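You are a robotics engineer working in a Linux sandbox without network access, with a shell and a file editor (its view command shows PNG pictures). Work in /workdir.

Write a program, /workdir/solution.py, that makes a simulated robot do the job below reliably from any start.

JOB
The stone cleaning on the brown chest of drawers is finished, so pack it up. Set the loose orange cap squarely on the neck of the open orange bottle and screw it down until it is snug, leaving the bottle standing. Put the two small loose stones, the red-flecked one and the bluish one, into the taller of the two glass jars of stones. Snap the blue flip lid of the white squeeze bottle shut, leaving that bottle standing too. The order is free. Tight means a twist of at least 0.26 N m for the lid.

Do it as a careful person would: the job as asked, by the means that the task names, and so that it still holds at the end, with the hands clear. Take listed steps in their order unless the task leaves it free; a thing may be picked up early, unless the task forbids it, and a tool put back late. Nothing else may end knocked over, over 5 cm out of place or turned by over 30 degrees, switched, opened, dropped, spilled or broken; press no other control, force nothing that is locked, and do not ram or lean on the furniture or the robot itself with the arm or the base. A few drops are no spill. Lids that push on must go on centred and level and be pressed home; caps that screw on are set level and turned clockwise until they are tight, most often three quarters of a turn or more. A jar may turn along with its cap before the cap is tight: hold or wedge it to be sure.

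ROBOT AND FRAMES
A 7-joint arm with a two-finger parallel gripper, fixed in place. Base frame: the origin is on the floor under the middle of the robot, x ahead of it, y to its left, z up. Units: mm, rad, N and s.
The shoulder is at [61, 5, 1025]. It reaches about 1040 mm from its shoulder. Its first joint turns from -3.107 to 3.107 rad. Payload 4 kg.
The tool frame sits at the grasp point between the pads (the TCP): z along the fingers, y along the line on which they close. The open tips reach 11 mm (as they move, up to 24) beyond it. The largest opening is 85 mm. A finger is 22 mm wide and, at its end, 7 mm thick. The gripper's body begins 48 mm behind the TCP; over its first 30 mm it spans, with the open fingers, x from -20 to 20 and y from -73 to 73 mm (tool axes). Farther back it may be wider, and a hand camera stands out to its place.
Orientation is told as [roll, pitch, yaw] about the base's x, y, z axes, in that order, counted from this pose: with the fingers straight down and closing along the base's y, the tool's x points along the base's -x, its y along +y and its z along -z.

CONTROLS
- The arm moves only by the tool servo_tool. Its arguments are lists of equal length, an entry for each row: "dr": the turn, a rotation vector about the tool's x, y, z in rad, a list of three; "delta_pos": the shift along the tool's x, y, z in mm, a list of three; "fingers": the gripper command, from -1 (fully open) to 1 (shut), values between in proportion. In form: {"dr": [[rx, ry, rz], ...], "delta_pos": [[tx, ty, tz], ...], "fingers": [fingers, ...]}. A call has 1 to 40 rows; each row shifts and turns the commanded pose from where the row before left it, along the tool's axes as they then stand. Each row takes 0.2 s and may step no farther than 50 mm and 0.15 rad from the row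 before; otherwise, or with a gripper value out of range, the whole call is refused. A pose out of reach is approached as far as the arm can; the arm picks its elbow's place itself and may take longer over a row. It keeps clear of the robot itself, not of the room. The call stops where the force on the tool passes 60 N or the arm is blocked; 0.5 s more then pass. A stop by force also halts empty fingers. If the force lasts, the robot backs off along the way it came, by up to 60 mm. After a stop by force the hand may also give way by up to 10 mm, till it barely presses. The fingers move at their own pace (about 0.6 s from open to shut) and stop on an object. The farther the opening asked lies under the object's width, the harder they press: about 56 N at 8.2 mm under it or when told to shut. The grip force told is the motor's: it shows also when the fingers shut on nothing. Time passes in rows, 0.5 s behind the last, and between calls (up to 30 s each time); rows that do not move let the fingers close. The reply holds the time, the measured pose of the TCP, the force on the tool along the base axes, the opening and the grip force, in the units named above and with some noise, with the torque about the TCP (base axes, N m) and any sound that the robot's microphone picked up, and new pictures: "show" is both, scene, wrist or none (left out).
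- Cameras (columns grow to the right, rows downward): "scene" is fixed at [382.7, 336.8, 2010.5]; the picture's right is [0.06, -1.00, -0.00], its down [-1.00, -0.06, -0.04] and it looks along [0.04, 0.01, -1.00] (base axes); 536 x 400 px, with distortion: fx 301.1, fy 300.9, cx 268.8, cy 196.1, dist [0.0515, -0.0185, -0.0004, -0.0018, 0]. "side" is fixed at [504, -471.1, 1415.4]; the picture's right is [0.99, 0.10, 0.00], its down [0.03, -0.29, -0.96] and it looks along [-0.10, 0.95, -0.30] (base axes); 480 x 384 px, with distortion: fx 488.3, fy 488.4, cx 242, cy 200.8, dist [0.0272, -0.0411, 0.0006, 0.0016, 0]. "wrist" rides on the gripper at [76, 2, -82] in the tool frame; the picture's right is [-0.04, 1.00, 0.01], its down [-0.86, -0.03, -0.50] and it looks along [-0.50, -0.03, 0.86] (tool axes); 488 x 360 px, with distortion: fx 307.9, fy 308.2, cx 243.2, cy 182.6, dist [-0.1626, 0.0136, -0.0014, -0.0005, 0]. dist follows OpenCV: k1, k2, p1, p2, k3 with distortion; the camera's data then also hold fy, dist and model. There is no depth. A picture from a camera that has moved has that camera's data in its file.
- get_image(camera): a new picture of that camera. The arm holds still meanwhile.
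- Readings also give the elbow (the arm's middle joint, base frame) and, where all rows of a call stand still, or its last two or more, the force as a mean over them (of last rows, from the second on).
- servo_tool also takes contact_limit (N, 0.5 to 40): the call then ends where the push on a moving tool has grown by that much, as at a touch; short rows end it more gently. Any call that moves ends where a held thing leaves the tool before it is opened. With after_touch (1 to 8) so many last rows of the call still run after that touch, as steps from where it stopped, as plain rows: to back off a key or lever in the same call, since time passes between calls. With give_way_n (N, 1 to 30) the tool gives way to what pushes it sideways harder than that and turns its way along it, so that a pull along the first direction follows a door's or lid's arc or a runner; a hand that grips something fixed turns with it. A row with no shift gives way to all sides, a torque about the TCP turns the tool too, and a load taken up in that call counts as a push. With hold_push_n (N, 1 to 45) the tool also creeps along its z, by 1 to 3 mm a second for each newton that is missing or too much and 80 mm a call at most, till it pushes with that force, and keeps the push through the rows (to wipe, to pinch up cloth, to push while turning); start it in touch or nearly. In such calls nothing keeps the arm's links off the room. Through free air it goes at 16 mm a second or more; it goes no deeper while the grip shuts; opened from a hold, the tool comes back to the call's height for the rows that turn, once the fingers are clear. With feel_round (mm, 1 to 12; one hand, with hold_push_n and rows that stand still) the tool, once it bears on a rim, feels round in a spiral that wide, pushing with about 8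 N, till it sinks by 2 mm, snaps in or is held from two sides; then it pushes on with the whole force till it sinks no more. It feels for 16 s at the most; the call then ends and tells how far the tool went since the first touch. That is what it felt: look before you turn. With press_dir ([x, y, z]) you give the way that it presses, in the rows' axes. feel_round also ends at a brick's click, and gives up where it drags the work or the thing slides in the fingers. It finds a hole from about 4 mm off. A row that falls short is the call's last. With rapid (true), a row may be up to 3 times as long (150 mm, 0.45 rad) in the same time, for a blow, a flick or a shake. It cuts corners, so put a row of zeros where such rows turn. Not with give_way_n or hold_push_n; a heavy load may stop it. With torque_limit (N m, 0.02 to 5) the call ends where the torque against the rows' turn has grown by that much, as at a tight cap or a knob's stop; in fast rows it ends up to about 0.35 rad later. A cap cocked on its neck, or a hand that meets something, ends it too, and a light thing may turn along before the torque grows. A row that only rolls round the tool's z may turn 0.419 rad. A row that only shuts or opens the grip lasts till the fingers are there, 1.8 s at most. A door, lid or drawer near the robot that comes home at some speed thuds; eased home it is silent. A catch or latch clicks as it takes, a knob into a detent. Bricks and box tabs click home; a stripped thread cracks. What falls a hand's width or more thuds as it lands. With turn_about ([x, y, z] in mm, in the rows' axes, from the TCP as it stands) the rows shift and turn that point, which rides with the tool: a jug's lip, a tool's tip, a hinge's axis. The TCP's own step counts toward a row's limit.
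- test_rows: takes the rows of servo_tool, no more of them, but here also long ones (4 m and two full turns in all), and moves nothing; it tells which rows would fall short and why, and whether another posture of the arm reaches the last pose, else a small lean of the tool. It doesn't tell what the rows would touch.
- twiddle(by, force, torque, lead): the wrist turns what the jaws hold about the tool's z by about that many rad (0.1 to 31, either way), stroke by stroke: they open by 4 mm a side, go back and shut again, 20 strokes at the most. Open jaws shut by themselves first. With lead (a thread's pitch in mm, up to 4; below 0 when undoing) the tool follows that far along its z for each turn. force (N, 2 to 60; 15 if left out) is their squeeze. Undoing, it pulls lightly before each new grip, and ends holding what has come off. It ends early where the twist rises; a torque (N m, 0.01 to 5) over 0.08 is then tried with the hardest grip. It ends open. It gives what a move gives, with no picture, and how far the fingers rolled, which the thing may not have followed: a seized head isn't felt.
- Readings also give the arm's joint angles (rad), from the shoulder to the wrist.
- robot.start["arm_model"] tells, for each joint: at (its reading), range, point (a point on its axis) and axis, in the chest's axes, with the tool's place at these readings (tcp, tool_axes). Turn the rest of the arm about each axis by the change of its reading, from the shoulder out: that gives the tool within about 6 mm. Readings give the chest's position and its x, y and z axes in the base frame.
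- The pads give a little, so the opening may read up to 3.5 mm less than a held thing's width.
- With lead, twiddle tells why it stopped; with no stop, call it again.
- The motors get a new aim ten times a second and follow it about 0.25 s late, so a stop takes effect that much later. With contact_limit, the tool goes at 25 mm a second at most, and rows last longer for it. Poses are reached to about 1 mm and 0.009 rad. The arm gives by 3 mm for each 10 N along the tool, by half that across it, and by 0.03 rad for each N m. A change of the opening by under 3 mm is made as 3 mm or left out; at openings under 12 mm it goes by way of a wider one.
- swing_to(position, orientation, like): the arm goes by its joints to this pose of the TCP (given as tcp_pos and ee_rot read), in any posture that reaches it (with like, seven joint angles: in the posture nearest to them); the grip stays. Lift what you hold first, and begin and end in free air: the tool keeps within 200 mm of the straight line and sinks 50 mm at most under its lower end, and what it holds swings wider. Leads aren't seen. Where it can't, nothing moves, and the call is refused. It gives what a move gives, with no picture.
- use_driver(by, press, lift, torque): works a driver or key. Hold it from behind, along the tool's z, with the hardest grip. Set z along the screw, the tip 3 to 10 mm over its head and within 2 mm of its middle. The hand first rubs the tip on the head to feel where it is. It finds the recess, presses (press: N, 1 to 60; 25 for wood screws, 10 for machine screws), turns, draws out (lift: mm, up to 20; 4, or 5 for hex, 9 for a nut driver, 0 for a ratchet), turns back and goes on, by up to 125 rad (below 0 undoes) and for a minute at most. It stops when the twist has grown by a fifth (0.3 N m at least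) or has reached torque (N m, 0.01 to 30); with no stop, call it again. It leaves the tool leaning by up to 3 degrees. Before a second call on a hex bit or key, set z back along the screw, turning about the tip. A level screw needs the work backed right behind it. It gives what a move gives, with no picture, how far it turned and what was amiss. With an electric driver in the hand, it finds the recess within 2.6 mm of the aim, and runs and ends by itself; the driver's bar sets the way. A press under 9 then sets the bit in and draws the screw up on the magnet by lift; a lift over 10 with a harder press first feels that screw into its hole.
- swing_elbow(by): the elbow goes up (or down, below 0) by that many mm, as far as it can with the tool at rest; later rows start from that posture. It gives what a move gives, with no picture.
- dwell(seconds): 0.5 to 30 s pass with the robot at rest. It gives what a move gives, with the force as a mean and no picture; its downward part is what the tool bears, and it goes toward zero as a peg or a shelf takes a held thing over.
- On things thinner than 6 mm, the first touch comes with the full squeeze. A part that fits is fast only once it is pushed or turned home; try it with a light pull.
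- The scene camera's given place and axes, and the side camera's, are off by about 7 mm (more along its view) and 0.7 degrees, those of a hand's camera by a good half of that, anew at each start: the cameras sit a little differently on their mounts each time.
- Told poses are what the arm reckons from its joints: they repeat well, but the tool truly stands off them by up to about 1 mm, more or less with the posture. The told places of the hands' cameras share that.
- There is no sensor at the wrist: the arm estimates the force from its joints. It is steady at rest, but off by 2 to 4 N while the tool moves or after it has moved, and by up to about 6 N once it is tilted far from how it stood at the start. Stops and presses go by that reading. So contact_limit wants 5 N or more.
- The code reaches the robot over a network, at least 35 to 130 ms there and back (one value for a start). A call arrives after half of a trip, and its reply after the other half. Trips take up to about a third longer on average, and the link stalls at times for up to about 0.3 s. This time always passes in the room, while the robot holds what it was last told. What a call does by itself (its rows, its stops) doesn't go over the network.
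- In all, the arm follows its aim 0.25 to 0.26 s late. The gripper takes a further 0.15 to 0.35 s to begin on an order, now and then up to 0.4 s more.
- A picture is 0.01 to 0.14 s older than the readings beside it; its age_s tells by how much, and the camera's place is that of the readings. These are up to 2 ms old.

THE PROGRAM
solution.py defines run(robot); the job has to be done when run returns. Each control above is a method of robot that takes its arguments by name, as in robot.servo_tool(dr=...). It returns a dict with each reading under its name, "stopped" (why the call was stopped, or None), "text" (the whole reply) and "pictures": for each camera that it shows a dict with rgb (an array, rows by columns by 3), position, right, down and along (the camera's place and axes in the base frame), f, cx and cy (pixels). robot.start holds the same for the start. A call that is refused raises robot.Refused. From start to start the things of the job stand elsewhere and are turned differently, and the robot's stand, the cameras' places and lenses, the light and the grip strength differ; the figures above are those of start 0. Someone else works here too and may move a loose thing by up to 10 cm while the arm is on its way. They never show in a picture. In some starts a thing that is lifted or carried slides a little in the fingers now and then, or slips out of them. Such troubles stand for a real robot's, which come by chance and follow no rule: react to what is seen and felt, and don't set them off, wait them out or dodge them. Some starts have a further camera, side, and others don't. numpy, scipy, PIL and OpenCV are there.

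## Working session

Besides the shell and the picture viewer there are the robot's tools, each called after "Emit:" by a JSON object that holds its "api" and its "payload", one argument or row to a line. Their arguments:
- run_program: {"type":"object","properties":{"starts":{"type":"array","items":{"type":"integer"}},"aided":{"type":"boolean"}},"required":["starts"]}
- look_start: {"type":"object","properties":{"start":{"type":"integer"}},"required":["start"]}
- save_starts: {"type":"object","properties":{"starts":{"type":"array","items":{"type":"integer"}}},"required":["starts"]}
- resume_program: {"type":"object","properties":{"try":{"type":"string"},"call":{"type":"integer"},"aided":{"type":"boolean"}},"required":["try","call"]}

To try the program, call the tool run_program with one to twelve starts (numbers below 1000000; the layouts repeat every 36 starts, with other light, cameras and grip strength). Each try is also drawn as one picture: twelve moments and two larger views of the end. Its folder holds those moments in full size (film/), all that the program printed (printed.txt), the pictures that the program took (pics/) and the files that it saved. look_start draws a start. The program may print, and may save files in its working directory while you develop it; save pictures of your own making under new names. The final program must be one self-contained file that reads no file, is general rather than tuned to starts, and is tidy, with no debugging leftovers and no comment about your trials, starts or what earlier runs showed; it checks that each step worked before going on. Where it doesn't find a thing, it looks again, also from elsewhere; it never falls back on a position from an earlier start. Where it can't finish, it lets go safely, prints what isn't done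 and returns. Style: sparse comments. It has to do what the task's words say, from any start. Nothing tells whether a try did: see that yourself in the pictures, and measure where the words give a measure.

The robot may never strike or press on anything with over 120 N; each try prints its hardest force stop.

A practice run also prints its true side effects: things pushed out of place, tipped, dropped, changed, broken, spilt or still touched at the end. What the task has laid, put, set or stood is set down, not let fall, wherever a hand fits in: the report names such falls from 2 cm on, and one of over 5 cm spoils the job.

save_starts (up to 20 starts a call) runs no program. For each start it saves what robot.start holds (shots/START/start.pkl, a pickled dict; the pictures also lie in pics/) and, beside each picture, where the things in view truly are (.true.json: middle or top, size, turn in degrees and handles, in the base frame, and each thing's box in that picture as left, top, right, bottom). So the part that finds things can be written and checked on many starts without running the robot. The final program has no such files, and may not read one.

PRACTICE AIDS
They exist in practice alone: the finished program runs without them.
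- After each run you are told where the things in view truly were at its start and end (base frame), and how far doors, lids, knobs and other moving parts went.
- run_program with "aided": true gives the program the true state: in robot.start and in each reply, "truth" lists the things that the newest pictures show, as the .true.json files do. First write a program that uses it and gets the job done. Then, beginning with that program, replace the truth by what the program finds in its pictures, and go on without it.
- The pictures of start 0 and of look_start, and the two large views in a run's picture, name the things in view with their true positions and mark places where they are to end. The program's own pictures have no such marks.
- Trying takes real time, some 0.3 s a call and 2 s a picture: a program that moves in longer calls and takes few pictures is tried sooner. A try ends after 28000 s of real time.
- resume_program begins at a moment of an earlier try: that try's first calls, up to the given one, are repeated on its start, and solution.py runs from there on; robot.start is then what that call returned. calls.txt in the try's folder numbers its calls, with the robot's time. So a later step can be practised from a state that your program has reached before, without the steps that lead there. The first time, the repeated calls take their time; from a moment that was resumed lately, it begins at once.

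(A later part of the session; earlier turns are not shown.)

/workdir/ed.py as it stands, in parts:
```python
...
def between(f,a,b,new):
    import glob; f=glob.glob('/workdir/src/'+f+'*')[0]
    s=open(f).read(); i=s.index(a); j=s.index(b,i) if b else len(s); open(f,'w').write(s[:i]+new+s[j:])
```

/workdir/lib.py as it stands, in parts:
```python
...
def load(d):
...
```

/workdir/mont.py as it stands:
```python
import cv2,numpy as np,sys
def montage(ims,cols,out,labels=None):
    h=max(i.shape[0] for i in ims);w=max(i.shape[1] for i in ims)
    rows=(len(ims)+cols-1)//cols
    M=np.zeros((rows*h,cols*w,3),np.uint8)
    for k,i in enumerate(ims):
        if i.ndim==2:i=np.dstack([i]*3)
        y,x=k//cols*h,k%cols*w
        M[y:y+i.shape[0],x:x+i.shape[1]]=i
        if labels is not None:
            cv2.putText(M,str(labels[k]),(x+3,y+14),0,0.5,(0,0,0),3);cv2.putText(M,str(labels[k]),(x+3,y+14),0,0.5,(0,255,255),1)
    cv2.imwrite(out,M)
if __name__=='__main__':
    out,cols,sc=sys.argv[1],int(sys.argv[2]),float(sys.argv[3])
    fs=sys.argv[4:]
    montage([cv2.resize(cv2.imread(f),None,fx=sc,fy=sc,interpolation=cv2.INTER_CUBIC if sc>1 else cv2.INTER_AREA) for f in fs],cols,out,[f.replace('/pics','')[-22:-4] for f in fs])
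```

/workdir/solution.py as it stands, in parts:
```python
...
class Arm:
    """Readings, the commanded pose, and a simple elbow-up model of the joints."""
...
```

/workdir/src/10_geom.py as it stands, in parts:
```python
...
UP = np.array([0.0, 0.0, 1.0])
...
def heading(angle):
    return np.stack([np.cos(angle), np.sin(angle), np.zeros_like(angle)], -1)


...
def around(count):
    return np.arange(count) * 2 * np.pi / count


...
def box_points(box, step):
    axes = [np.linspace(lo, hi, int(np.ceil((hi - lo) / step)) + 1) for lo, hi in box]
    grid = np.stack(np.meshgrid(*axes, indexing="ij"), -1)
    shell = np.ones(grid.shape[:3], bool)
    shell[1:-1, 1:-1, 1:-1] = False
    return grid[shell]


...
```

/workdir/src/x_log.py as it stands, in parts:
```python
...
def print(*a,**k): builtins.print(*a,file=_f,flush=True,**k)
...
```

```bash
cd /workdir && cat src/25_top.py src/27_room.py src/30_calib.py src/35_map.py src/45_scene.py src/50_move.py
```

```text
# ---------------------------------------------------------------- the chest's top

def disc(radius):
    return cv2.getStructuringElement(cv2.MORPH_ELLIPSE, (2 * radius + 1,) * 2)


def morph(mask, operation, radius):
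    return cv2.morphologyEx(mask.astype(np.uint8), operation, disc(radius)) > 0


def largest(mask, weights=None, share=1.0):
    """The biggest patch of a mask, and any others that have this share of its size."""
    labels, count = ndimage.label(mask)
    if not count:
        return mask
    sizes = ndimage.sum(mask if weights is None else weights, labels, range(1, count + 1))
    return np.isin(labels, 1 + np.flatnonzero(sizes >= share * sizes.max()))


def log_colour(rgb, blur=0.7):
    """Per pixel: redness log(R/G), blueness log(B/G) and log brightness."""
    r, g, b = np.log(cv2.GaussianBlur(rgb.astype(np.float32), (0, 0), blur) + 6).transpose(2, 0, 1)
    return np.dstack([r - g, b - g, (r + g) / 2])


class Top:
    """The chest's top: a level rectangle whose second axis points to the wall behind it."""

    def __init__(self, points, z, shoulder):
        (x, y), size, angle = cv2.minAreaRect(points[:, :2].astype(np.float32))
        self.z = z
        self.centre = np.array([x, y, z])
        back = heading(np.radians(angle) + (np.pi / 2 if size[0] > size[1] else 0))
        self.back = back if back @ (self.centre - shoulder) > 0 else -back
        self.along = np.cross(self.back, UP)
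        self.axes = np.column_stack([self.along, self.back, UP])
        self.half = np.array([max(size), min(size)]) / 2

    def rise_to(self, z):
        self.z = self.centre[2] = z

    def point(self, local):
        return self.centre + np.asarray(local, float) @ self.axes.T

    def local(self, points):
        return (points - self.centre) @ self.axes

    def grid(self, step, margin=0.0):
        x, y = (np.arange(-half, half, s) for half, s in zip(self.half + margin, np.broadcast_to(step, 2)))
        return self.point(np.stack(np.meshgrid(x, y, [0.0], indexing="ij"), -1)[:, :, 0])

    def holds(self, points, margin=0.0):
        return np.all(np.abs(self.local(points)[..., :2]) < self.half - margin, -1)


def rough_top(scene, shoulder):
    """The big brown patch in the overhead picture, put at a common furniture height."""
    rows, columns = np.indices(scene.rgb.shape[:2])
    central = np.exp(-((columns - scene.centre[0]) ** 2 + (rows - scene.centre[1]) ** 2) / (2 * 130.0 ** 2))
    colour = log_colour(scene.rgb, 1.5)
    warmth = 3 * colour[..., 0] - colour[..., 1]
    wood = morph(warmth > 0.5 * np.percentile(warmth[central > 0.7], 80), cv2.MORPH_OPEN, 2)
    wood = ndimage.binary_fill_holes(morph(wood, cv2.MORPH_CLOSE, 3))
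    wood = largest(morph(wood, cv2.MORPH_OPEN, 8), central, 0.25)
    if wood.sum() < 3000:
        raise Trouble("the chest of drawers is not in view")
    z = 800.0
    return Top(scene.on_level(np.argwhere(wood)[::5, ::-1], z), z, shoulder)


class Room:
    """Distances to the two walls of the chest's corner and to whatever stands on it."""

    CELL = 4.0

    def __init__(self, top, heights):
        """`heights` gives, for points of the top, how high above them things reach."""
        self.top = top
        self.low = np.array([-top.half[0] - 150, -top.half[1] - 150, -30.0])
        high = np.array([top.half[0] + 40, top.half[1] + 40, 500.0])
        x, y, z = (np.arange(lo, hi, self.CELL) for lo, hi in zip(self.low, high))
        local = np.stack(np.meshgrid(x, y, [0.0], indexing="ij"), -1)[:, :, 0]
        level = heights(top.point(local))
        level = np.where(level > 0, level, -25.0)
        level[np.any(local[..., :2] > top.half + 10, -1)] = np.inf
        self.distance = (ndimage.distance_transform_edt(z > level[..., None]).astype(np.float32) - 0.5) * self.CELL

    def gaps(self, points):
        cells = np.round((self.top.local(points) - self.low) / self.CELL).astype(int)
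        return self.distance.flat[np.ravel_multi_index(np.moveaxis(cells, -1, 0), self.distance.shape, "clip")]

    def clearance(self, poses, body):
        return min(self.gaps(position + body @ axes.T).min() for position, axes in poses)


def ceiling(top, points):
    """How high anything on the chest may reach: the picture at the wall is taller than the rest."""
    return np.where(top.local(points)[..., 1] > top.half[1] - 110, 0.41, 0.325) * top.z * top.holds(points, -30)


# ---------------------------------------------------------------- the hand camera's true place

class Calibration:
    """Finds how the hand camera really sits, from features that its pictures share."""

    SPREAD = np.array([3.5, 3.5, 6.0, 0.006, 0.006, 0.006])

    def __init__(self):
        self.mount = np.zeros(6)
        self.views, self.features, self.pairs = [], [], []
        self.sift = cv2.SIFT_create(900, contrastThreshold=0.012, edgeThreshold=8, enable_precise_upscale=True)

    def add(self, view):
        grey = cv2.cvtColor(view.rgb, cv2.COLOR_RGB2GRAY)
        keys, codes = self.sift.detectAndCompute(grey, morph(view.usable, cv2.MORPH_ERODE, 4).astype(np.uint8))
        if len(keys) < 10:
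            return
        rays = view.rays([key.pt for key in keys])
        for other, (other_rays, other_codes) in zip(self.views, self.features):
            if norm(other.eye - view.eye) < 25:
                continue
            matches = np.array([(a.queryIdx, a.trainIdx) for a, b in cv2.BFMatcher().knnMatch(codes, other_codes, 2)
                                if a.distance < 0.8 * b.distance], int).reshape(-1, 2)
            a, b = rays[matches[:, 0]], other_rays[matches[:, 1]]
            good = np.abs(self.misses(view, other, a, b)) < 9
            if good.sum() >= 6:
                self.pairs.append((view, other, a[good], b[good]))
        self.views.append(view)
        self.features.append((rays, codes))

    @staticmethod
    def misses(first, second, a, b):
        """By about how many pixels matched rays pass each other."""
        base = unit(second.eye - first.eye)
        a, b = np.cross(a @ first.axes.T, base), np.cross(b @ second.axes.T, base)
        return first.focal[0] * (np.cross(a, b) @ base) / np.sqrt(norm(a) ** 2 + norm(b) ** 2 + 1e-6)

    def solve(self):
        def residuals(scaled):
            for view in self.views:
                view.correct(scaled * self.SPREAD)
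            parts = [(self.misses(*pair), min(1, 40 / len(pair[2]))) for pair in self.pairs]
            return np.concatenate([np.sign(e) * np.sqrt(w * np.log1p((e / soft) ** 2)) for e, w in parts] + [scaled])

        scaled = self.mount / self.SPREAD
        for soft in (2.0, 0.5):
            scaled = optimize.least_squares(residuals, scaled, ftol=1e-5, max_nfev=25).x
        self.mount = scaled * self.SPREAD
        for view in self.views:
            view.correct(self.mount)

    def cloud(self):
        """The matched features as points in space."""
        points = [np.zeros((0, 3))]
        for first, second, a, b in self.pairs:
            good = np.abs(self.misses(first, second, a, b)) < 1
            a, b = a[good] @ first.axes.T, b[good] @ second.axes.T
            across = np.cross(a, b)
            depth = np.sum(np.cross(second.eye - first.eye, b) * across, 1) / np.maximum(norm(across) ** 2, 1e-9)
            points.append((first.eye + a * depth[:, None])[(norm(across) > 0.15) & (depth > 0)])
        return np.vstack(points)


def top_height(views, top):
    """The level at which the wood grain of all pictures falls into one."""
    grains = []
    for view in views:
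        colour = log_colour(view.rgb, 0.8)
        grain = colour[..., 2] - cv2.GaussianBlur(colour[..., 2], (0, 0), 3)
        grain /= np.sqrt(cv2.GaussianBlur(grain ** 2, (0, 0), 5)) + 0.005
        grains.append(grain * (view.usable & (colour[..., 0] > 0.12)))
    grid = top.grid((9.0, 2.5))

    def agreement(z):
        stack = np.array([view.sample(grain, grid + UP * (z - top.z)) for view, grain in zip(views, grains)])
        return np.sum(stack.sum(0) ** 2) - np.sum(stack ** 2)

    z = max(top.z + np.arange(-150, 150, 4.0), key=agreement)
    return max(z + np.arange(-4, 4, 0.25), key=agreement)


# ---------------------------------------------------------------- what stands on the chest

def classify(view, top):
    """Sort a picture's pixels by how their colour differs from the wood's."""
    colour = log_colour(view.rgb)
    grid = top.grid(6.0, -20)
    samples = view.sample(colour, grid)[view.sees(grid)]
    samples = samples[(samples[:, 0] > 0.15) & (samples[:, 1] < 0.03) & (samples[:, 1] > -0.55)]
    view.tint = colour - np.median(samples if len(samples) > 50 else colour.reshape(-1, 3), 0)
    red, blue, light = cv2.GaussianBlur(view.tint, (0, 0), 0.7).transpose(2, 0, 1)
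    view.pale = 0.82 * blue - 0.57 * red
    pink = 0.57 * blue + 0.82 * red
    view.pink = np.where(view.rgb[..., 0] > 240, np.maximum(pink, 0), pink)
    odd = (view.pale < -0.13) | (view.pale > 0.21) | (np.abs(view.pink) > 0.06)
    wood = (~odd & view.usable).astype(np.float32)
    odd |= light - cv2.blur(light * wood, (81, 81)) / (cv2.blur(wood, (81, 81)) + 1e-3) > 0.3
    view.bare = ~morph(morph(odd, cv2.MORPH_OPEN, 1), cv2.MORPH_CLOSE, 2) & view.usable
    view.orange = 0.5 * np.clip(light, 0, 0.5) - blue > 0.33
    view.warm = odd & (view.pale < 0.05) & (blue < 0.1)
    view.red = (pink > 0.2) & (blue > 0.1) & (blue < 0.45)
    view.blue = blue > 0.55
    view.grey = (view.pale > 0.24) & (np.abs(pink + 0.08) < 0.17) & ~view.blue


def share(views, kind, points, weights=None):
    """Of the pictures that see each point, the share that show this kind of pixel there."""
    hits, seen = 0.0, 1e-6
    for view in views:
        values = view.sample(np.dstack([getattr(view, kind) * view.usable, view.usable]), points)
        weight = 1.0 if weights is None else weights(view, points)
        hits, seen = hits + weight * values[..., 0], seen + weight * values[..., 1]
    return hits / (np.maximum(seen, min(3, len(views))) if weights is None else seen)


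def steepness(view, points):
    return np.exp(-(norm((points - view.eye)[..., :2]) / (view.eye - points)[..., 2] / 0.45) ** 2) + 1e-3


def exact_top(views, top, shoulder):
    grid = top.grid(4.0, (150, 100))
    wood = morph(share(views, "bare", grid) > 0.5, cv2.MORPH_OPEN, 4)
    return Top(grid[wood & largest(morph(wood, cv2.MORPH_CLOSE, 6), share=0.3)], top.z, shoulder)


class Scene:
    """Where the things of the job are, and how high the rest may reach."""

    def __init__(self, views, top):
        self.top, self.views = top, list(views)
        self.jars = find_jars(views, top)
        self.mouth = find_bottle(views, top)
        self.lid = find_lid(views, top)
        self.small = find_small(views, top, self.jars)

    def heights(self, grid, without):
        def near(place, radius):
            return norm(grid[..., :2] - place[:2]) < radius

        def shows(kind, level, height=0.0):
            return share(self.views, kind, grid + UP * height, steepness) > level

        top, inside = self.top, self.top.holds(grid, 10)
        taken = ~shows("bare", 0.45) & inside
        for place in self.small.values():
            taken &= ~near(place, 25)
        for jar in self.jars:
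            taken &= ~near(jar, jar[3] + 10)
        taken = ndimage.binary_fill_holes(morph(taken, cv2.MORPH_OPEN, 2))
        taken |= morph(taken, cv2.MORPH_DILATE, 3) & ~inside
        heights = taken * ceiling(top, grid)
        grey = morph(shows("grey", 0.6) & taken, cv2.MORPH_OPEN, 4)
        heights[taken & ~grey & morph(shows("red", 0.55, 15), cv2.MORPH_DILATE, 3)] = 40
        posts = [(place, 19, 24) for name, place in self.small.items() if name not in without]
        posts += [(jar, jar[3], tall * jar[3]) for jar, tall in zip(self.jars, JAR_HEIGHTS)][JAR in without:]
        warm = shows("warm", 0.5, 40) & taken
        if self.lid is not None:
            low = near(self.lid, 65) | near(self.lid, 300) & ~morph(grey, cv2.MORPH_DILATE, 7)
            heights[low] = np.minimum(heights[low], 0.205 * top.z)
            posts += [(self.lid, 45, self.lid[2] + 55 - top.z)] * (LID not in without)
            warm &= ~near(self.lid, 300)
        if self.mouth is not None:
            height = self.mouth[2] - top.z
            heights[taken & near(self.mouth, 65)] = height - 30
            posts += [(self.mouth, 22, height + 24), (self.mouth, 30, height - 10)] * (BOTTLE not in without)
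            warm &= ~near(self.mouth, 65)
        urn = largest(morph(warm, cv2.MORPH_OPEN, 3))
        if urn.any():
            centre, radius = cv2.minEnclosingCircle(grid[urn][:, :2].astype(np.float32))
            if 40 < radius < 75:
                heights[taken & ~morph(grey, cv2.MORPH_DILATE, 2) & near(centre, radius + 15)] = 0.18 * top.z
                posts += [(centre, radius, 0.18 * top.z), (centre, 36, 0.24 * top.z)]
        for place, radius, height in posts:
            heights = np.maximum(heights, height * near(place, radius))
        return heights

    def room(self, *without):
        return Room(self.top, lambda grid: self.heights(grid, without))


# ---------------------------------------------------------------- moving and looking

class Looker:
    """Takes the hand about above the chest, and pictures with it."""

    def __init__(self, robot):
        self.robot = robot
        self.arm = Arm(robot)
        self.calibration = Calibration()
        self.top = self.room = None

    def route(self, poses, straight=0.0):
        """Poses along the way that the joints would take, or nearer to the straight line."""
        arm, path = self.arm, []
        for first, last in zip(poses, poses[1:]):
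            a, b = arm.posture(*first), arm.posture(*last)
            count = int(np.abs((a - b) * [3, 3, 0, 2, 1, 1, 0.6]).max() / 0.2) + 2
            for t in np.linspace(0, 1, count + 1)[1:-1]:
                position, axes = arm.pose_of(a + (b - a) * t)
                line = first[0] + (last[0] - first[0]) * t
                path.append(arm.eased(position + (line - position) * straight, axes) or (position, axes))
            path.append(last)
        return path

    def travel(self, pose, **options):
        arm, body = self.arm, hand_points(self.arm.opening)
        need = min(25, self.room.clearance([arm.aim, pose], body) - 5)
        for lift, straight in itertools.product((0, 40, 80, 130, 190), (0.0, 1.0)):
            via = [arm.eased(position + UP * lift, axes) for position, axes in (arm.aim, pose) if lift]
            path = self.route([arm.aim] + [p for p in via if p] + [pose], straight)
            if self.room.clearance(path, body) >= need:
                break
        else:
            raise Trouble("the hand has no free way")
        arrived = arm.move(path, **options)
        if arm.stopped:
            raise Trouble("the arm was stopped on its way: " + str(arm.stopped))
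        if not arrived or abs(arm.joints[2]) > 0.3 and self.room.clearance([pose], body) > 24:
            if not arm.swing(*pose) and not arrived:
                raise Trouble("the arm fell short")

    def viewpoint(self, eye, target, spin):
        """The easy and free pose that comes nearest to seeing `target` from `eye`."""
        arm, body = self.arm, hand_points(self.arm.opening)
        steps = np.arange(-10, 11) * (20 + 1.5 * np.abs(np.arange(-10, 11)))
        tries = np.stack(np.meshgrid(steps, steps, [-80, -40, 0, 40, 90, 150], around(16)), -1).reshape(-1, 4)
        found = []
        for nod in (0.12, 0.3, -0.05):
            positions, axes = arm.camera_poses(eye + tries[:, :3], target, tries[:, 3], nod)
            q = arm.posture(positions, axes)
            good = (arm.reaches(positions, axes, 0.04) & (q[:, 1] > 0.22) & (np.abs(q[:, 0]) < 1.6)
                    & (np.abs(q[:, 6]) < 2.2) & (axes[:, 2, 2] < -0.45))
            cost = (norm(tries[:, :3] * [1, 1, 0.6]) / 25 + 0.5 * np.abs(q[:, 6] - spin)
                    + 0.4 * norm(q - arm.joints) + 6 * abs(nod - 0.12))
            found += zip(cost[good], positions[good], axes[good])
        for _, position, axes in sorted(found, key=lambda f: f[0]):
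            if self.room.clearance([(position, axes)], body) > 29:
                return position, axes
        raise Trouble("no place to look from")

    def snap(self):
        """A picture of the hand camera from where it is."""
        self.arm.move([], rest=1, show="wrist")
        view = View(self.arm.reply["pictures"]["wrist"])
        view.correct(self.calibration.mount)
        view.mask_fingers(*self.arm.pose, self.arm.width)
        classify(view, self.top)
        return view

    def tour(self, sights):
        """Pictures of (eye, target, wrist angle); those that can't be had are left out."""
        views = []
        for sight in sights:
            try:
                self.travel(self.viewpoint(*sight))
            except Trouble as trouble:
                print("#", trouble)
                if self.arm.stopped:
                    raise
                continue
            views.append(self.snap())
        if len(views) < min(2, len(sights)):
            raise Trouble("too few pictures")
        return views

    def circle(self, point, height, radius=85):
        """Pictures of a point from four sides, the last from nearly above."""
        away = unit(at_height(point - self.arm.shoulder, 0))
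        return self.tour([(point + (away * u + np.cross(UP, away) * w) * radius + UP * height, point, 0)
                          for u, w in ((-0.3, 1), (-1, 0), (-0.3, -1), (0.2, 0))])

    def calibrate(self, views):
        for view in views:
            self.calibration.add(view)
        self.calibration.solve()

    def get_ready(self):
        """Rise into the elbow-up posture and find the level of the chest's top."""
        arm = self.arm
        if arm.position[2] < 1250:
            arm.move([(at_height(arm.position, 1250), arm.axes)])
        scene = View(self.robot.start["pictures"]["scene"])
        top = self.top = rough_top(scene, arm.shoulder)
        self.room = Room(top, lambda points: ceiling(top, points) * 1.4)
        out = bearing(arm.position - arm.shoulder)
        spin = np.clip(arm.posture(*arm.pose)[6], -2, 2)
        for turned, z, distance in itertools.product((1, 0.5, 0), (1260, 1235), (440, 400, 470)):
            if arm.swing(at_height(arm.shoulder + heading(out) * distance, z), tool_axes(out + spin * turned)):
                break
        near = np.clip(top.local(arm.shoulder)[0], -200, 100)
        views = self.tour([(top.point([near + along, back, 590]), top.point([0.5 * near, 0, 0]), turn * np.sign(spin))
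                           for along, back, turn in ((-160, -60, 1.6), (0, -140, 0.5), (0, 20, -0.5), (160, -60, -1.6))])
        self.calibrate(views)
        z = top_height(views, top)
        self.top = Top(scene.on_level(scene.project(top.grid(10.0).reshape(-1, 3)), z), z, arm.shoulder)
        self.room = Room(self.top, lambda points: ceiling(self.top, points))
        return views

    def overview(self, shift=0.0):
        top = self.top
        stops = [(along, -0.9) for along in (0.65, 0.3, -0.05, -0.4, -0.75)]
        stops += [(along, 0.25) for along in (-0.95, -0.65, -0.35, -0.05, 0.25, 0.6)]
        return self.tour([(top.point([along * top.half[0] + shift, back * top.half[1], 0.6 * top.z]),
                           top.point([0.85 * along * top.half[0], 0, 0]), 0) for along, back in stops])
```

```bash
cd /workdir && cat src/40_find.py; cat lib.py ed.py out.sh build.sh t14.py
```

```text
def peaks(score, grid, count, apart):
    """The best places of a map with their scores, this far from each other at least."""
    score, found = score.copy(), []
    for _ in range(count):
        best = np.unravel_index(np.argmax(score), score.shape)
        if score[best] <= 0:
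            break
        found.append((grid[best], score[best]))
        score[norm((grid - grid[best])[..., :2]) < apart] = 0
    return found


def search(score, guess, spread, rounds=14, count=300):
    """Maximise a score that takes rows of parameters, by drawing ever closer round the best rows."""
    random = np.random.default_rng(0)
    spread = np.asarray(spread, float)
    rows = guess + spread * random.uniform(-1, 1, (4 * count, len(spread)))
    for turn in range(rounds):
        scores = score(rows)
        best = rows[np.argsort(-scores)[:count // 12]]
        scatter = 0.6 * best.std(0) + 0.15 * spread * 0.65 ** turn
        rows = np.vstack([best, random.choice(best, count) + scatter * random.normal(size=(count, len(spread)))])
    return best[0], scores.max()


def ring_score(views, contrast, rows, gap, depth=0.0):
    """How well level circles (x, y, z, radius), or drums this deep under them, lie on an edge.

    `contrast` rates the step in tint from outside to inside."""
    spokes, total, seen = heading(around(40)), 0.0, 0.0
    for view in views:
        image = np.dstack([view.tint, view.usable])
        near_side = (view.eye - rows[:, :3]) @ spokes.T > rows[:, 3:]
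        centres = rows[:, None, :3] - UP * depth * near_side[..., None]
        inner, outer = (view.sample(image, centres + spokes * (rows[:, 3, None, None] + side * gap))
                        for side in (-1, 1))
        usable = inner[..., 3] * outer[..., 3] > 0.99
        total, seen = total + (contrast(inner[..., :3] - outer[..., :3]) * usable).sum(1), seen + usable.sum(1)
    return total / np.maximum(seen, 28 * min(len(views), 4))


def fit_ring(views, contrast, guess, spread, gaps=(2.5, 0.8), depth=0.0):
    for gap in gaps:
        guess, score = search(lambda rows: ring_score(views, contrast, rows, gap, depth), guess, spread)
        spread = np.minimum(spread, gap)
    return guess, ring_score(views, contrast, guess[None], max(gap, 2.0), depth)[0]


def greyer(step):
    return np.tanh((0.82 * step[..., 1] - 0.57 * step[..., 0]) / 0.2)


def more_orange(step):
    return np.tanh((step[..., 2] - step[..., 1]) / 0.8)


def hollow(step):
    return np.tanh((norm(step * [1, 0.6, 0.5]) - 0.7 * step[..., 2]) / 0.7)


def find_jars(views, top):
    """Columns of grey stones that stand in a grey ring of glass, as (x, y, top of the stones, radius)."""
    grid = top.grid(4.0, -40)
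    spokes = heading(around(16))
    column = np.mean([share(views, "grey", grid + UP * h) for h in (20, 45, 70, 95)], 0)
    column = cv2.GaussianBlur(column, (0, 0), 3) - cv2.GaussianBlur(column, (0, 0), 12)
    jars = []
    for place, _ in peaks(column, grid, 6, 70):
        ring, score = fit_ring(views, greyer, [*place[:2], top.z + 4, 55], [12, 12, 0, 13], (3.0,))
        within = ring_score(views, greyer, ring * [[1, 1, 1, part] for part in (0.72, 0.76, 0.8)], 3.0).min()
        jars.append((min(score, 0.2 - within), ring))
    jars = sorted(jars, key=lambda jar: -jar[0])
    print("#", [round(float(j[0]), 2) for j in jars])
    levels = np.arange(40, 240, 3.0)
    for _, ring in jars[:2]:
        solid = share(views, "grey", ring[:3] + spokes * 14 + UP * levels[:, None, None]).mean(1)
        ring[2] += levels[np.argmax(np.cumsum(solid - 0.8 * solid[:20].mean()))]
    return sorted([ring for score, ring in jars[:2] if score > 0.2], key=lambda ring: -ring[2] - 4 * ring[3])


def find_bottle(views, top):
    """The mouth above the tallest orange thing, as (x, y, z, radius)."""
    grid = top.grid(4.0, -10)
    column = np.mean([share(views, "orange", grid + UP * top.z * h) for h in (0.19, 0.22, 0.25, 0.27)], 0)
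    mouths = []
    for place, filled in peaks(cv2.GaussianBlur(column, (0, 0), 3), grid, 3, 60):
        ring, score = fit_ring(views, hollow, [*place[:2], 1.29 * top.z, 17], [14, 14, 20, 3], (4.0, 2.0))
        mouths.append((score * filled, ring))
    print("#", [round(float(j[0]), 2) for j in mouths])
    score, ring = max(mouths, key=lambda mouth: mouth[0], default=(0, None))
    return ring if score > 0.12 else None


def find_lid(views, top):
    """The middle of a small blue thing at a bottle's height, above something white."""
    grid = top.grid(6.0, -20)[:, :, None] + UP * np.arange(0.2, 0.31, 0.01)[:, None] * top.z
    blue = share(views, "blue", grid)
    blue = ndimage.gaussian_filter(blue, (1.5, 1.5, 1)) - ndimage.gaussian_filter(blue, (9, 9, 1))
    place, score = (peaks(blue, grid, 1, 0) + [(None, 0)])[0]
    print("#", [round(float(j[1]), 2) for j in peaks(blue, grid, 2, 80)])
    return place if score > 0.2 else None


def spot_looks(view, grid, step):
    """For each place of a grid: the tint and speckle of a stone-sized spot, and how much bare wood lies round it."""
    def mean(image, radius):
        kernel = disc(round(radius / step)).astype(np.float32)
        return cv2.filter2D(image, -1, kernel / kernel.sum())

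    light = view.tint[..., 2]
    speckle = np.abs(light - cv2.GaussianBlur(light, (0, 0), 2))
    image = view.sample(np.dstack([view.tint, speckle, view.usable, view.bare]), grid)
    rim = (mean(image[..., 4:], 36) * 36 ** 2 - mean(image[..., 4:], 26) * 26 ** 2) / (36 ** 2 - 26 ** 2)
    return np.dstack([mean(image[..., :5], 10), rim[..., 1] / np.maximum(rim[..., 0], 0.5)]).transpose(2, 0, 1)


def ramp(value, zero, one):
    return np.clip((value - zero) / (one - zero), 0, 1)


def find_small(views, top, jars):
    """The likeliest places of the cap and the stones, for those that are seen."""
    grid = top.grid(2.0, 5) + UP * 12
    scores, seen = 0.0, 0.0
    for view in views:
        red, blue, light, speckle, usable, alone = spot_looks(view, grid, 2.0)
        stone = ramp(speckle, 0.015, 0.05) * ramp(light, -0.35, -0.1)
        looks = [stone * ramp(blue, 0.05, 0.12) * ramp(red, -0.25, -0.16) * ramp(red, 0.15, 0.05)
                 * ramp(0.57 * blue + 0.82 * red, -0.04, 0.01),
                 stone * ramp(blue, 0.15, 0.25) * ramp(blue, 0.7, 0.55) * ramp(red, -0.18, -0.26),
                 ramp(0.5 * light - blue, 0.3, 0.45) * ramp(light, 0.1, 0.3) * ramp(speckle, 0.1, 0.06)]
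        weight = (usable > 0.98) * np.sqrt(steepness(view, grid))
        scores, seen = scores + np.array(looks + [ramp(alone, 0.2, 0.7)]) * weight, seen + weight
    *scores, alone = scores / np.maximum(seen, 0.8)
    for jar in jars:
        alone *= norm(grid[..., :2] - jar[:2]) > jar[3] + 5
    halo = disc(16) - np.pad(disc(14), 2)
    found = {}
    for name, score in zip((RED_STONE, BLUE_STONE, CAP), scores):
        score = cv2.GaussianBlur(score, (0, 0), 2.5)
        best = peaks((score - 0.7 * cv2.dilate(score, halo)) * alone, grid, 2, 40)
        print("#", [round(float(j[1]), 2) for j in best])
        if best and best[0][1] > 0.35:
            weight = score * (norm(grid - best[0][0]) < 22)
            found[name] = np.tensordot(weight, grid, 2) / weight.sum()
    return found


def fit_stone(view, top, place):
    """The middle of the speckled patch near this place in a close picture, or None."""
    offsets = np.arange(-45.0, 46)
    grid = at_height(place, top.z + 11) + np.stack(np.meshgrid(offsets, offsets, [0.0]), -1)[:, :, 0]
    odd = morph(view.sample(~view.bare & view.usable & (view.tint[..., 1] > 0), grid) > 0.5, cv2.MORPH_CLOSE, 3)
    kernel = np.pad(disc(13), 11) / disc(13).sum() - 0.7 * (disc(24) - np.pad(disc(19), 5)) / (np.pi * 215)
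    match = cv2.filter2D(odd.astype(np.float32), -1, kernel) * (norm(grid - grid[45, 45]) < 16)
    for middle, score in peaks(match, grid, 1, 0):
        print("# stone", round(float(score), 2))
        if score > 0.5:
            return grid[morph(odd, cv2.MORPH_OPEN, 4) & (norm(grid - middle) < 20)].mean(0)
    return None


def lid_outline(lid):
    """Points on the collar and on the flap of a lid (x, y, z of the collar's top, radius, hinge bearing, opening)."""
    centre, radius, out = lid[:3], lid[3], heading(lid[4])
    ring = heading(around(20)) * radius
    flap = np.vstack([ring, ring + UP * 0.4 * radius]) - out * 1.05 * radius
    return (centre + np.vstack([ring, ring - UP * 0.85 * radius]),
            centre + out * 1.05 * radius + flap @ rot(np.cross(UP, out) * lid[5]).T)


def fit_lid(views, guess, spread):
    """The lid whose outline best covers the blue patches, and how well it does."""
    patches = []
    for view in views:
        zone = view.cover(np.asarray(guess[:3]) + box_points([(-65, 65), (-65, 65), (-15, 40)], 200)) & view.usable
        if zone.any():
            x, y, w, h = cv2.boundingRect(zone.astype(np.uint8))
            blue = ramp(view.tint[..., 1], 0.3, 0.6)
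            patches.append((view, (x, y), ((2 * blue - 1) * zone)[y:y + h, x:x + w].astype(np.float32)))

    def overlap(lid):
        parts, total, area = lid_outline(lid), 0.0, 1.0
        for view, corner, blue in patches:
            mask = np.zeros(blue.shape, np.uint8)
            for part in parts:
                pixels = np.round((view.project(part) - corner) * 16).astype(np.int32)
                cv2.fillConvexPoly(mask, cv2.convexHull(pixels), 1, shift=4)
            count = cv2.countNonZero(mask)
            total, area = total + cv2.mean(blue, mask)[0] * count, area + count
        return total, area

    lid, _ = search(lambda rows: np.array([overlap(row)[0] for row in rows]), guess, spread, 18, 120)
    return lid, np.divide(*overlap(lid))


import pickle,glob,sys,time,os
for f in sorted(glob.glob('/workdir/src/[0-9]*.py')): exec(compile(open(f).read(),f,'exec'))
from mont import montage
np.set_printoptions(precision=1,suppress=True,linewidth=200)
def load(d):
    L=pickle.load(open(d+'/log.pkl','rb'))
    class R: start=L[0][3]
    arm=Arm(R); V=[]; T={}; S=[]
    for n,tag,k,o in L:
        if 'tcp_pos' in o: arm.read(o)
        for t in o.get('truth') or []: T[t['name']]=t
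        for c,p in o['pictures'].items():
            v=View(p); v.width=arm.width; v.tag=tag; v.T=dict(T); v.pose=arm.pose
            if c=='wrist': v.mask_fingers(*arm.pose,arm.width); V.append(v)
            if c=='scene': S.append(v)
    return arm,V,S,T
def runs(p): return sorted(glob.glob(f'/workdir/runs/{p}*'),key=lambda d:(d.split('_start')[0],int(d.split('start')[-1])))
def bgr(v): return v.rgb[...,::-1].copy()
def draw(im,v,P,c=(0,255,0),sc=1,off=(0,0)):
    for p in v.project(np.reshape(P,(-1,3))): cv2.circle(im,tuple(np.round((p-off+.5)*sc-.5).astype(int)),0 if sc<2 else 1,c,-1)
def loadc(d):
    arm,V,S,T=load(d)
    f=d+'/mount.npy'; f='/workdir/cache/'+d.split('/')[-1]+'.npy'; os.makedirs('/workdir/cache',exist_ok=True)
    if not os.path.exists(f):
        c=Calibration()
        for v in V[1:30]: c.add(v)
        c.solve(); np.save(f,c.mount)
    m=np.load(f)
    for v in V: v.correct(m); v.usable[:]=True; v.mask_fingers(*v.pose,v.width)
    return arm,V,S,T
def prep(d):
    arm,V,S,T=loadc(d); z0=T['tall jar']['foot_top_z'][0]
    top=rough_top(S[0],arm.shoulder)
    top=Top(S[0].on_level(S[0].project(top.grid(10.).reshape(-1,3)),z0),z0,arm.shoulder)
    sv=[v for v in V if v.tag in('first','survey')]
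    for v in V: classify(v,top)
    top=exact_top(sv,top,arm.shoulder)
    return arm,V,sv,T,top
def tbox(t,g=0,k=1):
    s=np.array(t['size'])/2*k+g
    return np.array(t['centre'])+box_points([(-a,a) for a in s],30)@rot(UP*np.radians(t['yaw'])).T
def scene(d):
    arm,V,sv,T,top=prep(d); f='cache/S2'+d.split('/')[-1]
    if not os.path.exists(f):
        S=Scene(sv,top); pickle.dump({k:v for k,v in S.__dict__.items() if k!='views'},open(f,'wb'))
    S=Scene.__new__(Scene); S.__dict__=pickle.load(open(f,'rb')); S.views=sv
    j=Job.__new__(Job); j.arm=arm; j.top=top; j.scene=S; j.done=[]; j.first_drop=None
    return j,V,T
def sub(f,a,b):
    import glob; f=glob.glob('/workdir/src/'+f+'*')[0]
    s=open(f).read(); assert a in s,(f,a); open(f,'w').write(s.replace(a,b))
def between(f,a,b,new):
    import glob; f=glob.glob('/workdir/src/'+f+'*')[0]
    s=open(f).read(); i=s.index(a); j=s.index(b,i) if b else len(s); open(f,'w').write(s[:i]+new+s[j:])
# out.sh [run prefix] : compact out.txt of the last batch
cd /workdir; p=${1:-$(ls runs | tail -1 | cut -c1-3)}; for d in runs/$p*; do echo "== $d"; sed 's/array//g; s/np.float[0-9]*//g; s/  */ /g; s/\.0\b//g; s/, /,/g; s/\[ /[/g; s/ \]/]/g; s/\(\.[0-9][0-9]\)[0-9]*/\1/g' $d/out.txt | tr -d "'()" | cut -c1-220; done
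cd /workdir; cat src/[0-9]*.py src/x_log.py > solution.py; python3 -m py_compile solution.py
from lib import *
import lib
ims=[]
for d in sum([runs(a) for a in sys.argv[1:]],[]):
    out=[]; lib.print=lambda *a: out.append(a)
    j,V,T=scene(d); S=j.scene; t=time.time(); s=d[-2:]+' '
    for n in (RED_STONE,BLUE_STONE):
        try: j.plan_pick(n,30,4,{pitch: 12 * abs(pitch) for pitch in np.arange(-8, 11) * 0.08}); o=out[-1][1]; s+='%s p%.2f r%.2f s%d f%d q%.1f| '%(n[0],*o[1:5],o[5][6])
        except Trouble as e: s+='NONE | '
    try: j.plan_drop(S.jars[0],foot_in_hand(DOWN,30,4)); s+='drop p%.1f f%d | '%out[-1][1][:2]
    except Trouble as e: s+=str(e)
    room=S.room(BOTTLE); turns = {pitch: j.plan_turns(room, S.mouth[:3], pitch, foot_in_hand(tool_axes(0,pitch), 40, 6)) for pitch in np.arange(-6, 9) * 0.1}
    try: j.plan_pick(CAP,40,6,{pitch: 14 * abs(pitch) + 5 / stroke for pitch, (_, stroke) in turns.items() if stroke > 0.7}); o=out[-1][1]; s+='cap p%.2f f%d s%.1f| '%(o[1],o[4],turns[o[1]][1])
    except Trouble as e: s+=str(e)
    print(s,'%.0fs'%(time.time()-t),flush=True)
    R=S.room(); top=j.top
    h=(R.distance<0).sum(2)*4-30
    im=cv2.resize(cv2.applyColorMap(np.clip(h*.7,0,255).astype(np.uint8),cv2.COLORMAP_TURBO),None,fx=1.3,fy=1.3,interpolation=0)
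    ims.append(np.ascontiguousarray(np.rot90(im[30:,30:])))
montage(ims,4,'v/a.png')
```

```bash
cd /workdir && cat t16.py; python3 - <<'E'
from lib import *
for f in sorted(glob.glob('shots/*/start.pkl'))[:60]:
    class R: start=pickle.load(open(f,'rb'))
    a=Arm(R); print(f.split('/')[1],a.camera_at,end=' | ')
E
```

```text
from lib import *
C=[]
for d in glob.glob('shots/*'):
    S=pickle.load(open(d+'/start.pkl','rb'))
    if 'side' not in S['pictures']: continue
    class R: start=S
    arm=Arm(R); v=View(S['pictures']['side']); e=(v.eye-arm.position)@arm.axes
    p=v.project(np.array([arm.position,arm.position-arm.axes[:,2]*200]))
    if (p>5).all() and (p<v.size-5).all(): C.append((abs(unit(e)[0]),v.focal[0]/norm(e),d,v,arm))
C.sort(key=lambda c:c[0]); print([(round(c[0],1),round(c[1],2),c[2][6:]) for c in map(lambda c:(float(c[0]),float(c[1]),c[2]),C)])
ims=[]
for c in [C[0],C[len(C)//3],C[2*len(C)//3],C[-1]]:
    v,arm=c[3:]; z=arm.axes[:,2]; r=unit(np.cross(z,arm.position-v.eye)); u=np.arange(-130,130,.6); w=np.arange(-300,40,.6)
    g=arm.position+r*u[None,:,None]+z*w[:,None,None]; im=np.clip(v.sample(v.rgb,g)[...,::-1]*1.2,0,255).astype(np.uint8).copy()
    P=arm.position+hand_points(85.)@arm.axes.T; n=np.cross(r,z); P=v.eye+(P-v.eye)*(((arm.position-v.eye)@n)/((P-v.eye)@n))[:,None]-arm.position
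    for q in P: cv2.circle(im,(int((q@r+130)/.6),int((q@z+300)/.6)),1,(0,255,255),-1)
    ims.append(im)
montage(ims,4,'v/a.png')
0 [ 77.    2.8 -82.4] | 1 [ 78.8  -5.4 -84.3] | 10 [ 79.3   0.3 -85.2] | 11 [ 81.4   2.3 -78.8] | 12 [ 85.6  -3.5 -83.6] | 13 [ 80.7   1.3 -81.9] | 14 [ 79.9  -0.1 -82.9] | 15 [ 84.5   0.5 -81. ] | 16 [ 82.7   3.  -79.2] | 17 [ 81.    3.8 -85.6] | 18 [ 80.9   1.4 -83.9] | 19 [ 78.8   5.1 -81. ] | 2 [ 80.1  -2.  -82.6] | 3 [ 84.2   5.9 -79. ] | 36 [ 82.1  -0.8 -84.7] | 37 [ 77.7   5.  -80. ] | 38 [ 83.    3.9 -85. ] | 39 [ 85.8  -4.5 -82.5] | 4 [ 78.3   5.8 -79.3] | 40 [ 78.    0.2 -82.9] | 41 [ 77.3   0.3 -81.7] | 42 [ 86.7   1.5 -84.1] | 43 [ 79.6  -2.  -83.2] | 44 [ 80.    1.7 -78.8] | 45 [ 80.8  -4.6 -84.7] | 46 [ 80.4  -5.7 -80.9] | 47 [ 79.9  -0.6 -78.1] | 48 [ 83.5   4.2 -84.5] | 49 [ 83.4  -3.  -85.4] | 5 [ 81.9  -4.9 -79. ] | 50 [ 84.2   3.3 -81.6] | 51 [ 80.7   1.1 -84.9] | 52 [ 76.6  -5.1 -78.3] | 53 [ 84.9   4.9 -80.3] | 54 [ 80.7  -5.3 -79.5] | 55 [ 75.2  -0.8 -79.4] | 6 [ 82.6  -0.1 -82.6] | 7 [ 79.9   3.1 -83. ] | 72 [ 78.3   6.  -79.1] | 73 [ 84.3   0.9 -81.6] | 74 [ 79.5   2.  -84. ] | 75 [ 81.7  -2.6 -81.4] | 76 [ 79.5   3.9 -83.9] | 77 [ 86.   -1.4 -85. ] | 78 [ 82.1   4.6 -82.5] | 79 [ 82.    3.7 -83.8] | 8 [ 81.1   0.9 -84. ] | 80 [ 86.3  -4.  -82.8] | 81 [ 83.2   5.2 -78.4] | 82 [ 86.8   0.8 -85.5] | 83 [ 81.4   6.1 -78.7] | 84 [ 85.7  -1.8 -81.9] | 85 [ 78.1   0.5 -82.7] | 86 [ 84.6  -4.  -84.5] | 87 [ 80.3   4.4 -78.7] | 88 [ 83.4  -1.7 -83.5] | 89 [ 84.6  -1.7 -83.7] | 9 [ 78.3   4.2 -84.5] | 90 [ 81.3  -5.  -80.5] | 91 [ 87.   -2.7 -84.9] | 
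```

```bash
cd /workdir && grep -n "fittings" -A3 src/10_geom.py | head -20; ls runs | tail -3
```

```text
93:    """Points on the surface of the fingers, the hand's fittings and the wrist, in the tool frame."""
94:    fittings = [((58, 110), (-26, 26), (-112, -63)), ((40, 62), (-15, 15), (-122, -95)),
95-                ((-61, -38), (-22, 22), (-120, -70)), ((40, 86), (-46, 46), (-165, -130))]
96-    tube = [heading(around(14)) * (40 if z > -130 else 48) + UP * z for z in range(-85, -370, -25)]
97:    return np.vstack([box_points(b, 22) for b in finger_boxes(width) + fittings] + tube)
98-
99-
100-class View:
011_start51
011_start6
011_start9
```

```bash
cd /workdir && python3 - <<'E'
from ed import *
between('10','    fittings = [','    return np.vstack([box_points(b, 22)','''    fittings = [((62, 103), (-21, 21), (-112, -70)), ((40, 62), (-15, 15), (-122, -95)),
                ((-57, -38), (-21, 21), (-120, -76)), ((40, 82), (-46, 46), (-162, -133))]
    tube = [heading(around(14)) * (39 if z > -250 else 48) + UP * z for z in range(-85, -370, -25)]
''')
E
sh build.sh
```

```text
(no output)
```

Emit:
{"api": "run_program", "payload": {
  "starts": [5],
  "aided": true
}}

```text
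start 5: the program ran to its end; ended at 330 s after 163 calls; force stops 0; side effects: field stone tipped; picture: runs/012_start5/film.png
truly, at the start (base frame, mm): cleaner bottle middle [393.0, 326.0, 879.0], turned -41.0 degrees; jasper stone middle [361.0, 476.0, 771.0], turned -147.0 degrees; tall jar middle [524.0, 361.0, 873.0], turned 167.0 degrees; sodalite stone middle [516.0, 499.0, 770.0], turned 59.0 degrees; cream cleanser flip lid middle [436.0, -46.0, 953.0], turned to 141.0 degrees (shut 0.0, open 150.0); cream cleanser middle [440.0, -12.0, 852.0], turned 174.0 degrees; field stone middle [478.0, 123.0, 858.0], turned 82.0 degrees; field stone middle [476.0, 124.0, 831.0], turned -145.0 degrees; short jar middle [476.0, 125.0, 842.0], turned -166.0 degrees; field stone middle [474.0, 125.0, 805.0], turned 34.0 degrees; baseball glove middle [476.0, -189.0, 837.0], turned 174.0 degrees; lid middle [340.0, 142.0, 772.0], turned 170.0 degrees; field stone middle [476.0, 126.0, 778.0], turned -140.0 degrees
truly, at the end (base frame, mm): cleaner bottle middle [393.0, 326.0, 879.0], turned -41.0 degrees; jasper stone middle [495.0, 336.0, 775.0], turned 92.0 degrees; tall jar middle [526.0, 360.0, 873.0], turned 167.0 degrees; sodalite stone middle [567.0, 371.0, 777.0], turned 101.0 degrees; cream cleanser flip lid middle [440.0, -11.0, 948.0], turned to -0.0 degrees (shut 0.0, open 150.0); cream cleanser middle [440.0, -12.0, 852.0], turned 174.0 degrees; field stone middle [478.0, 123.0, 858.0], turned 82.0 degrees; field stone middle [476.0, 124.0, 831.0], turned -145.0 degrees; short jar middle [476.0, 125.0, 842.0], turned -166.0 degrees; field stone middle [474.0, 125.0, 805.0], turned 34.0 degrees; baseball glove middle [476.0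, -189.0, 837.0], turned 174.0 degrees; field stone middle [476.0, 126.0, 778.0], turned -140.0 degrees; model car middle [592.0, -28.0, 772.0], turned 174.0 degrees; lid middle [398.0, 328.0, 1003.0], turned -80.0 degrees; mounted sketch middle [649.0, 258.0, 899.0], turned -87.0 degrees; field stone middle [539.0, 341.0, 885.0], turned -14.0 degrees
truly, parts that move: cream cleanser flip lid turns from 0 (shut) to 150 (open) degrees: 141 at the start, -0 to 141 on the way, -0 at the end; piano key c eight slides from 0 (shut) to 10 (open) mm: -0 at the start, -0 to -0 on the way, -0 at the end; corner chest top drawer slides from 0 (shut) to 287 (open) mm: 0 at the start, 0 to 0 on the way, 0 at the end
```

```bash
cd /workdir && sh out.sh
```

```text
== runs/012_start5
# [0.37,0.26,0.08,0.07,0.06,0.05]
# [0.69,0.38,0.28]
# [0.79,0.04]
# [0.81,0.19]
# [0.9,0.21]
# [0.93,0.09]
@ z 0 [482. 195.] {red: 1,blu: 2,ora: 1,fli: 31,tal: 1}
# mouth 0.83
@ err orange b [0.81 0.84]
# cap [340.15 142.44 784. 18.23] 0.68 37.90 22.77
# strokes {-0.60: 1.8,-0.5: 2.4,-0.4: 6,-0.30: 6,-0.2: 5.9,-0.1: 5.8,0: 5.8,0.1: 5.8,0.2: 5.8,0.30: 5.8,0.4: 5.8,0.5: 5,0.60: 1.8,0.70: 1.6,0.8: 1.4}
# plan orange cap,-0.1,np.int640,np.int640,22,[0.55,0.53,0. ,2.22,0.17,0.47,0.69]
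# cap close [340.34 142.1 781.77 18.62] 0.78
@ err orange c [0.34 0.1]
# width 38.1
@ held [-1.64 -0.09 -11.63] 0 38.1
# mouth close [0.25 0.04 0. 0.] 0.66
@ held [-1.81 0.11 -11.92] 0 38.1
# seat [0.57 0.05 17.23] [-1.2 -1.6 1.] [0.18 -0.25 0.09]
@ held [-1.83 -0.25 -11.92] 0 38.1
# pressed [0.67 0.55 -0.1] [-3.41 -4.59 21.93] [-0.16 -0.03 0.03]
# turn 0.09 [2.07 1.15 -0.2] [-0.9 -0.3 0.4] [-0.03 -0.24 0.08] stopped in row 3: the torque grew by the amount asked; the commanded pose is now the measured one
@ bottle [393,326,879] -41 0 cap [396,328,1010] -65 0
# more [2.37 0.85 -0.1] [-1.03 -0.56 0.46] [0. -0.19 0.13]
@ bottle [393,326,879] -41 0 cap [397,328,1010] -67 0
# more [2.37 0.85 -0.1] [-1.06 -0.74 0.47] [0.06 -0.2 0.13]
@ bottle [393,326,879] -41 0 cap [397,328,1010] -69 0
# more [2.27 0.75 -0.1] [-1.34 -1.24 -0.08] [0.07 -0.25 0.06]
@ bottle [393,326,879] -41 0 cap [397,328,1010] -72 0
# more [2.27 0.75 -0.1] [-0.73 -1.18 -0.3] [0.11 -0.16 0.12]
@ bottle [393,326,879] -41 0 cap [397,328,1010] -74 0
# more [2.27 0.65 -0.1] [-0.69 -0.97 -0.77] [0.05 -0.18 0.03]
@ bottle [393,326,879] -41 0 cap [397,328,1010] -76 0
# more [2.27 0.65 -0.1] [-0.82 -1.36 -1.57] [0.18 -0.22 0.04]
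@ bottle [393,326,879] -41 0 cap [397,328,1010] -78 0
# plan red-flecked stone,0,0,np.int640,30,[1. ,0.87,0. ,1.39,0. ,0.88,0.92]
# stone 0.96
@ err red-flec [0.7 1.35]
# width 32.4
@ held [-1.28 -0.63 -10.64] 0 32.4
# drop 0,34.66,[-11.59,3.11,0.]
# jar [-1.21 1.45] 0.44
@ held [-1.03 -0.26 -10.45] 0 32.4
@ held [-1.28 0.19 -10.54] 0 32.4
@ jar from [-42. -4. -211.] to [[-42.,-4.,-211.]]
# plan bluish stone,0.08,0,np.int640,12.96,[0.81,1.07,0. ,0.92,-0.04,1.08,0.52]
# stone 1
@ err bluish s [1.14 1.17]
# width 28.4
@ held [-0.53 -0.83 -9.72] 0 28.4
# drop 0,22,[8.49,-8.49,-0.]
# jar [-3.96 -0.2] 0.27
@ held [0.62 -0.25 -10.11] 5 28.4
@ held [0.02 -0.86 -9.82] 5 28.1
@ jar from [41. 11. -209.] to [[-31.,-24.,-211.],[41.,11.,-209.]]
# lid [440.06 -11.92 944.52 17.27 -1.68 2.41] 0.86
# flap 0 18.38 14
@ lid 5.9 [440,-12,852] 174 0
# touch [-0.15 0.42 -0.87] [-0.9 -1.6 1.5] 
# press [0.2 0. -0.6] [-1.81 -1.35 6.12] 
# press [0.2 0. -0.9] [-2.66 -1.35 10.23] 
# press [0.3 0.2 -1.1] [-3.38 -1.34 14.41] 
# press [0.4 0.6 -2.6] [-3.36 -0.52 16.19] click
@ lid -0 [440,-12,852] 174 0
```

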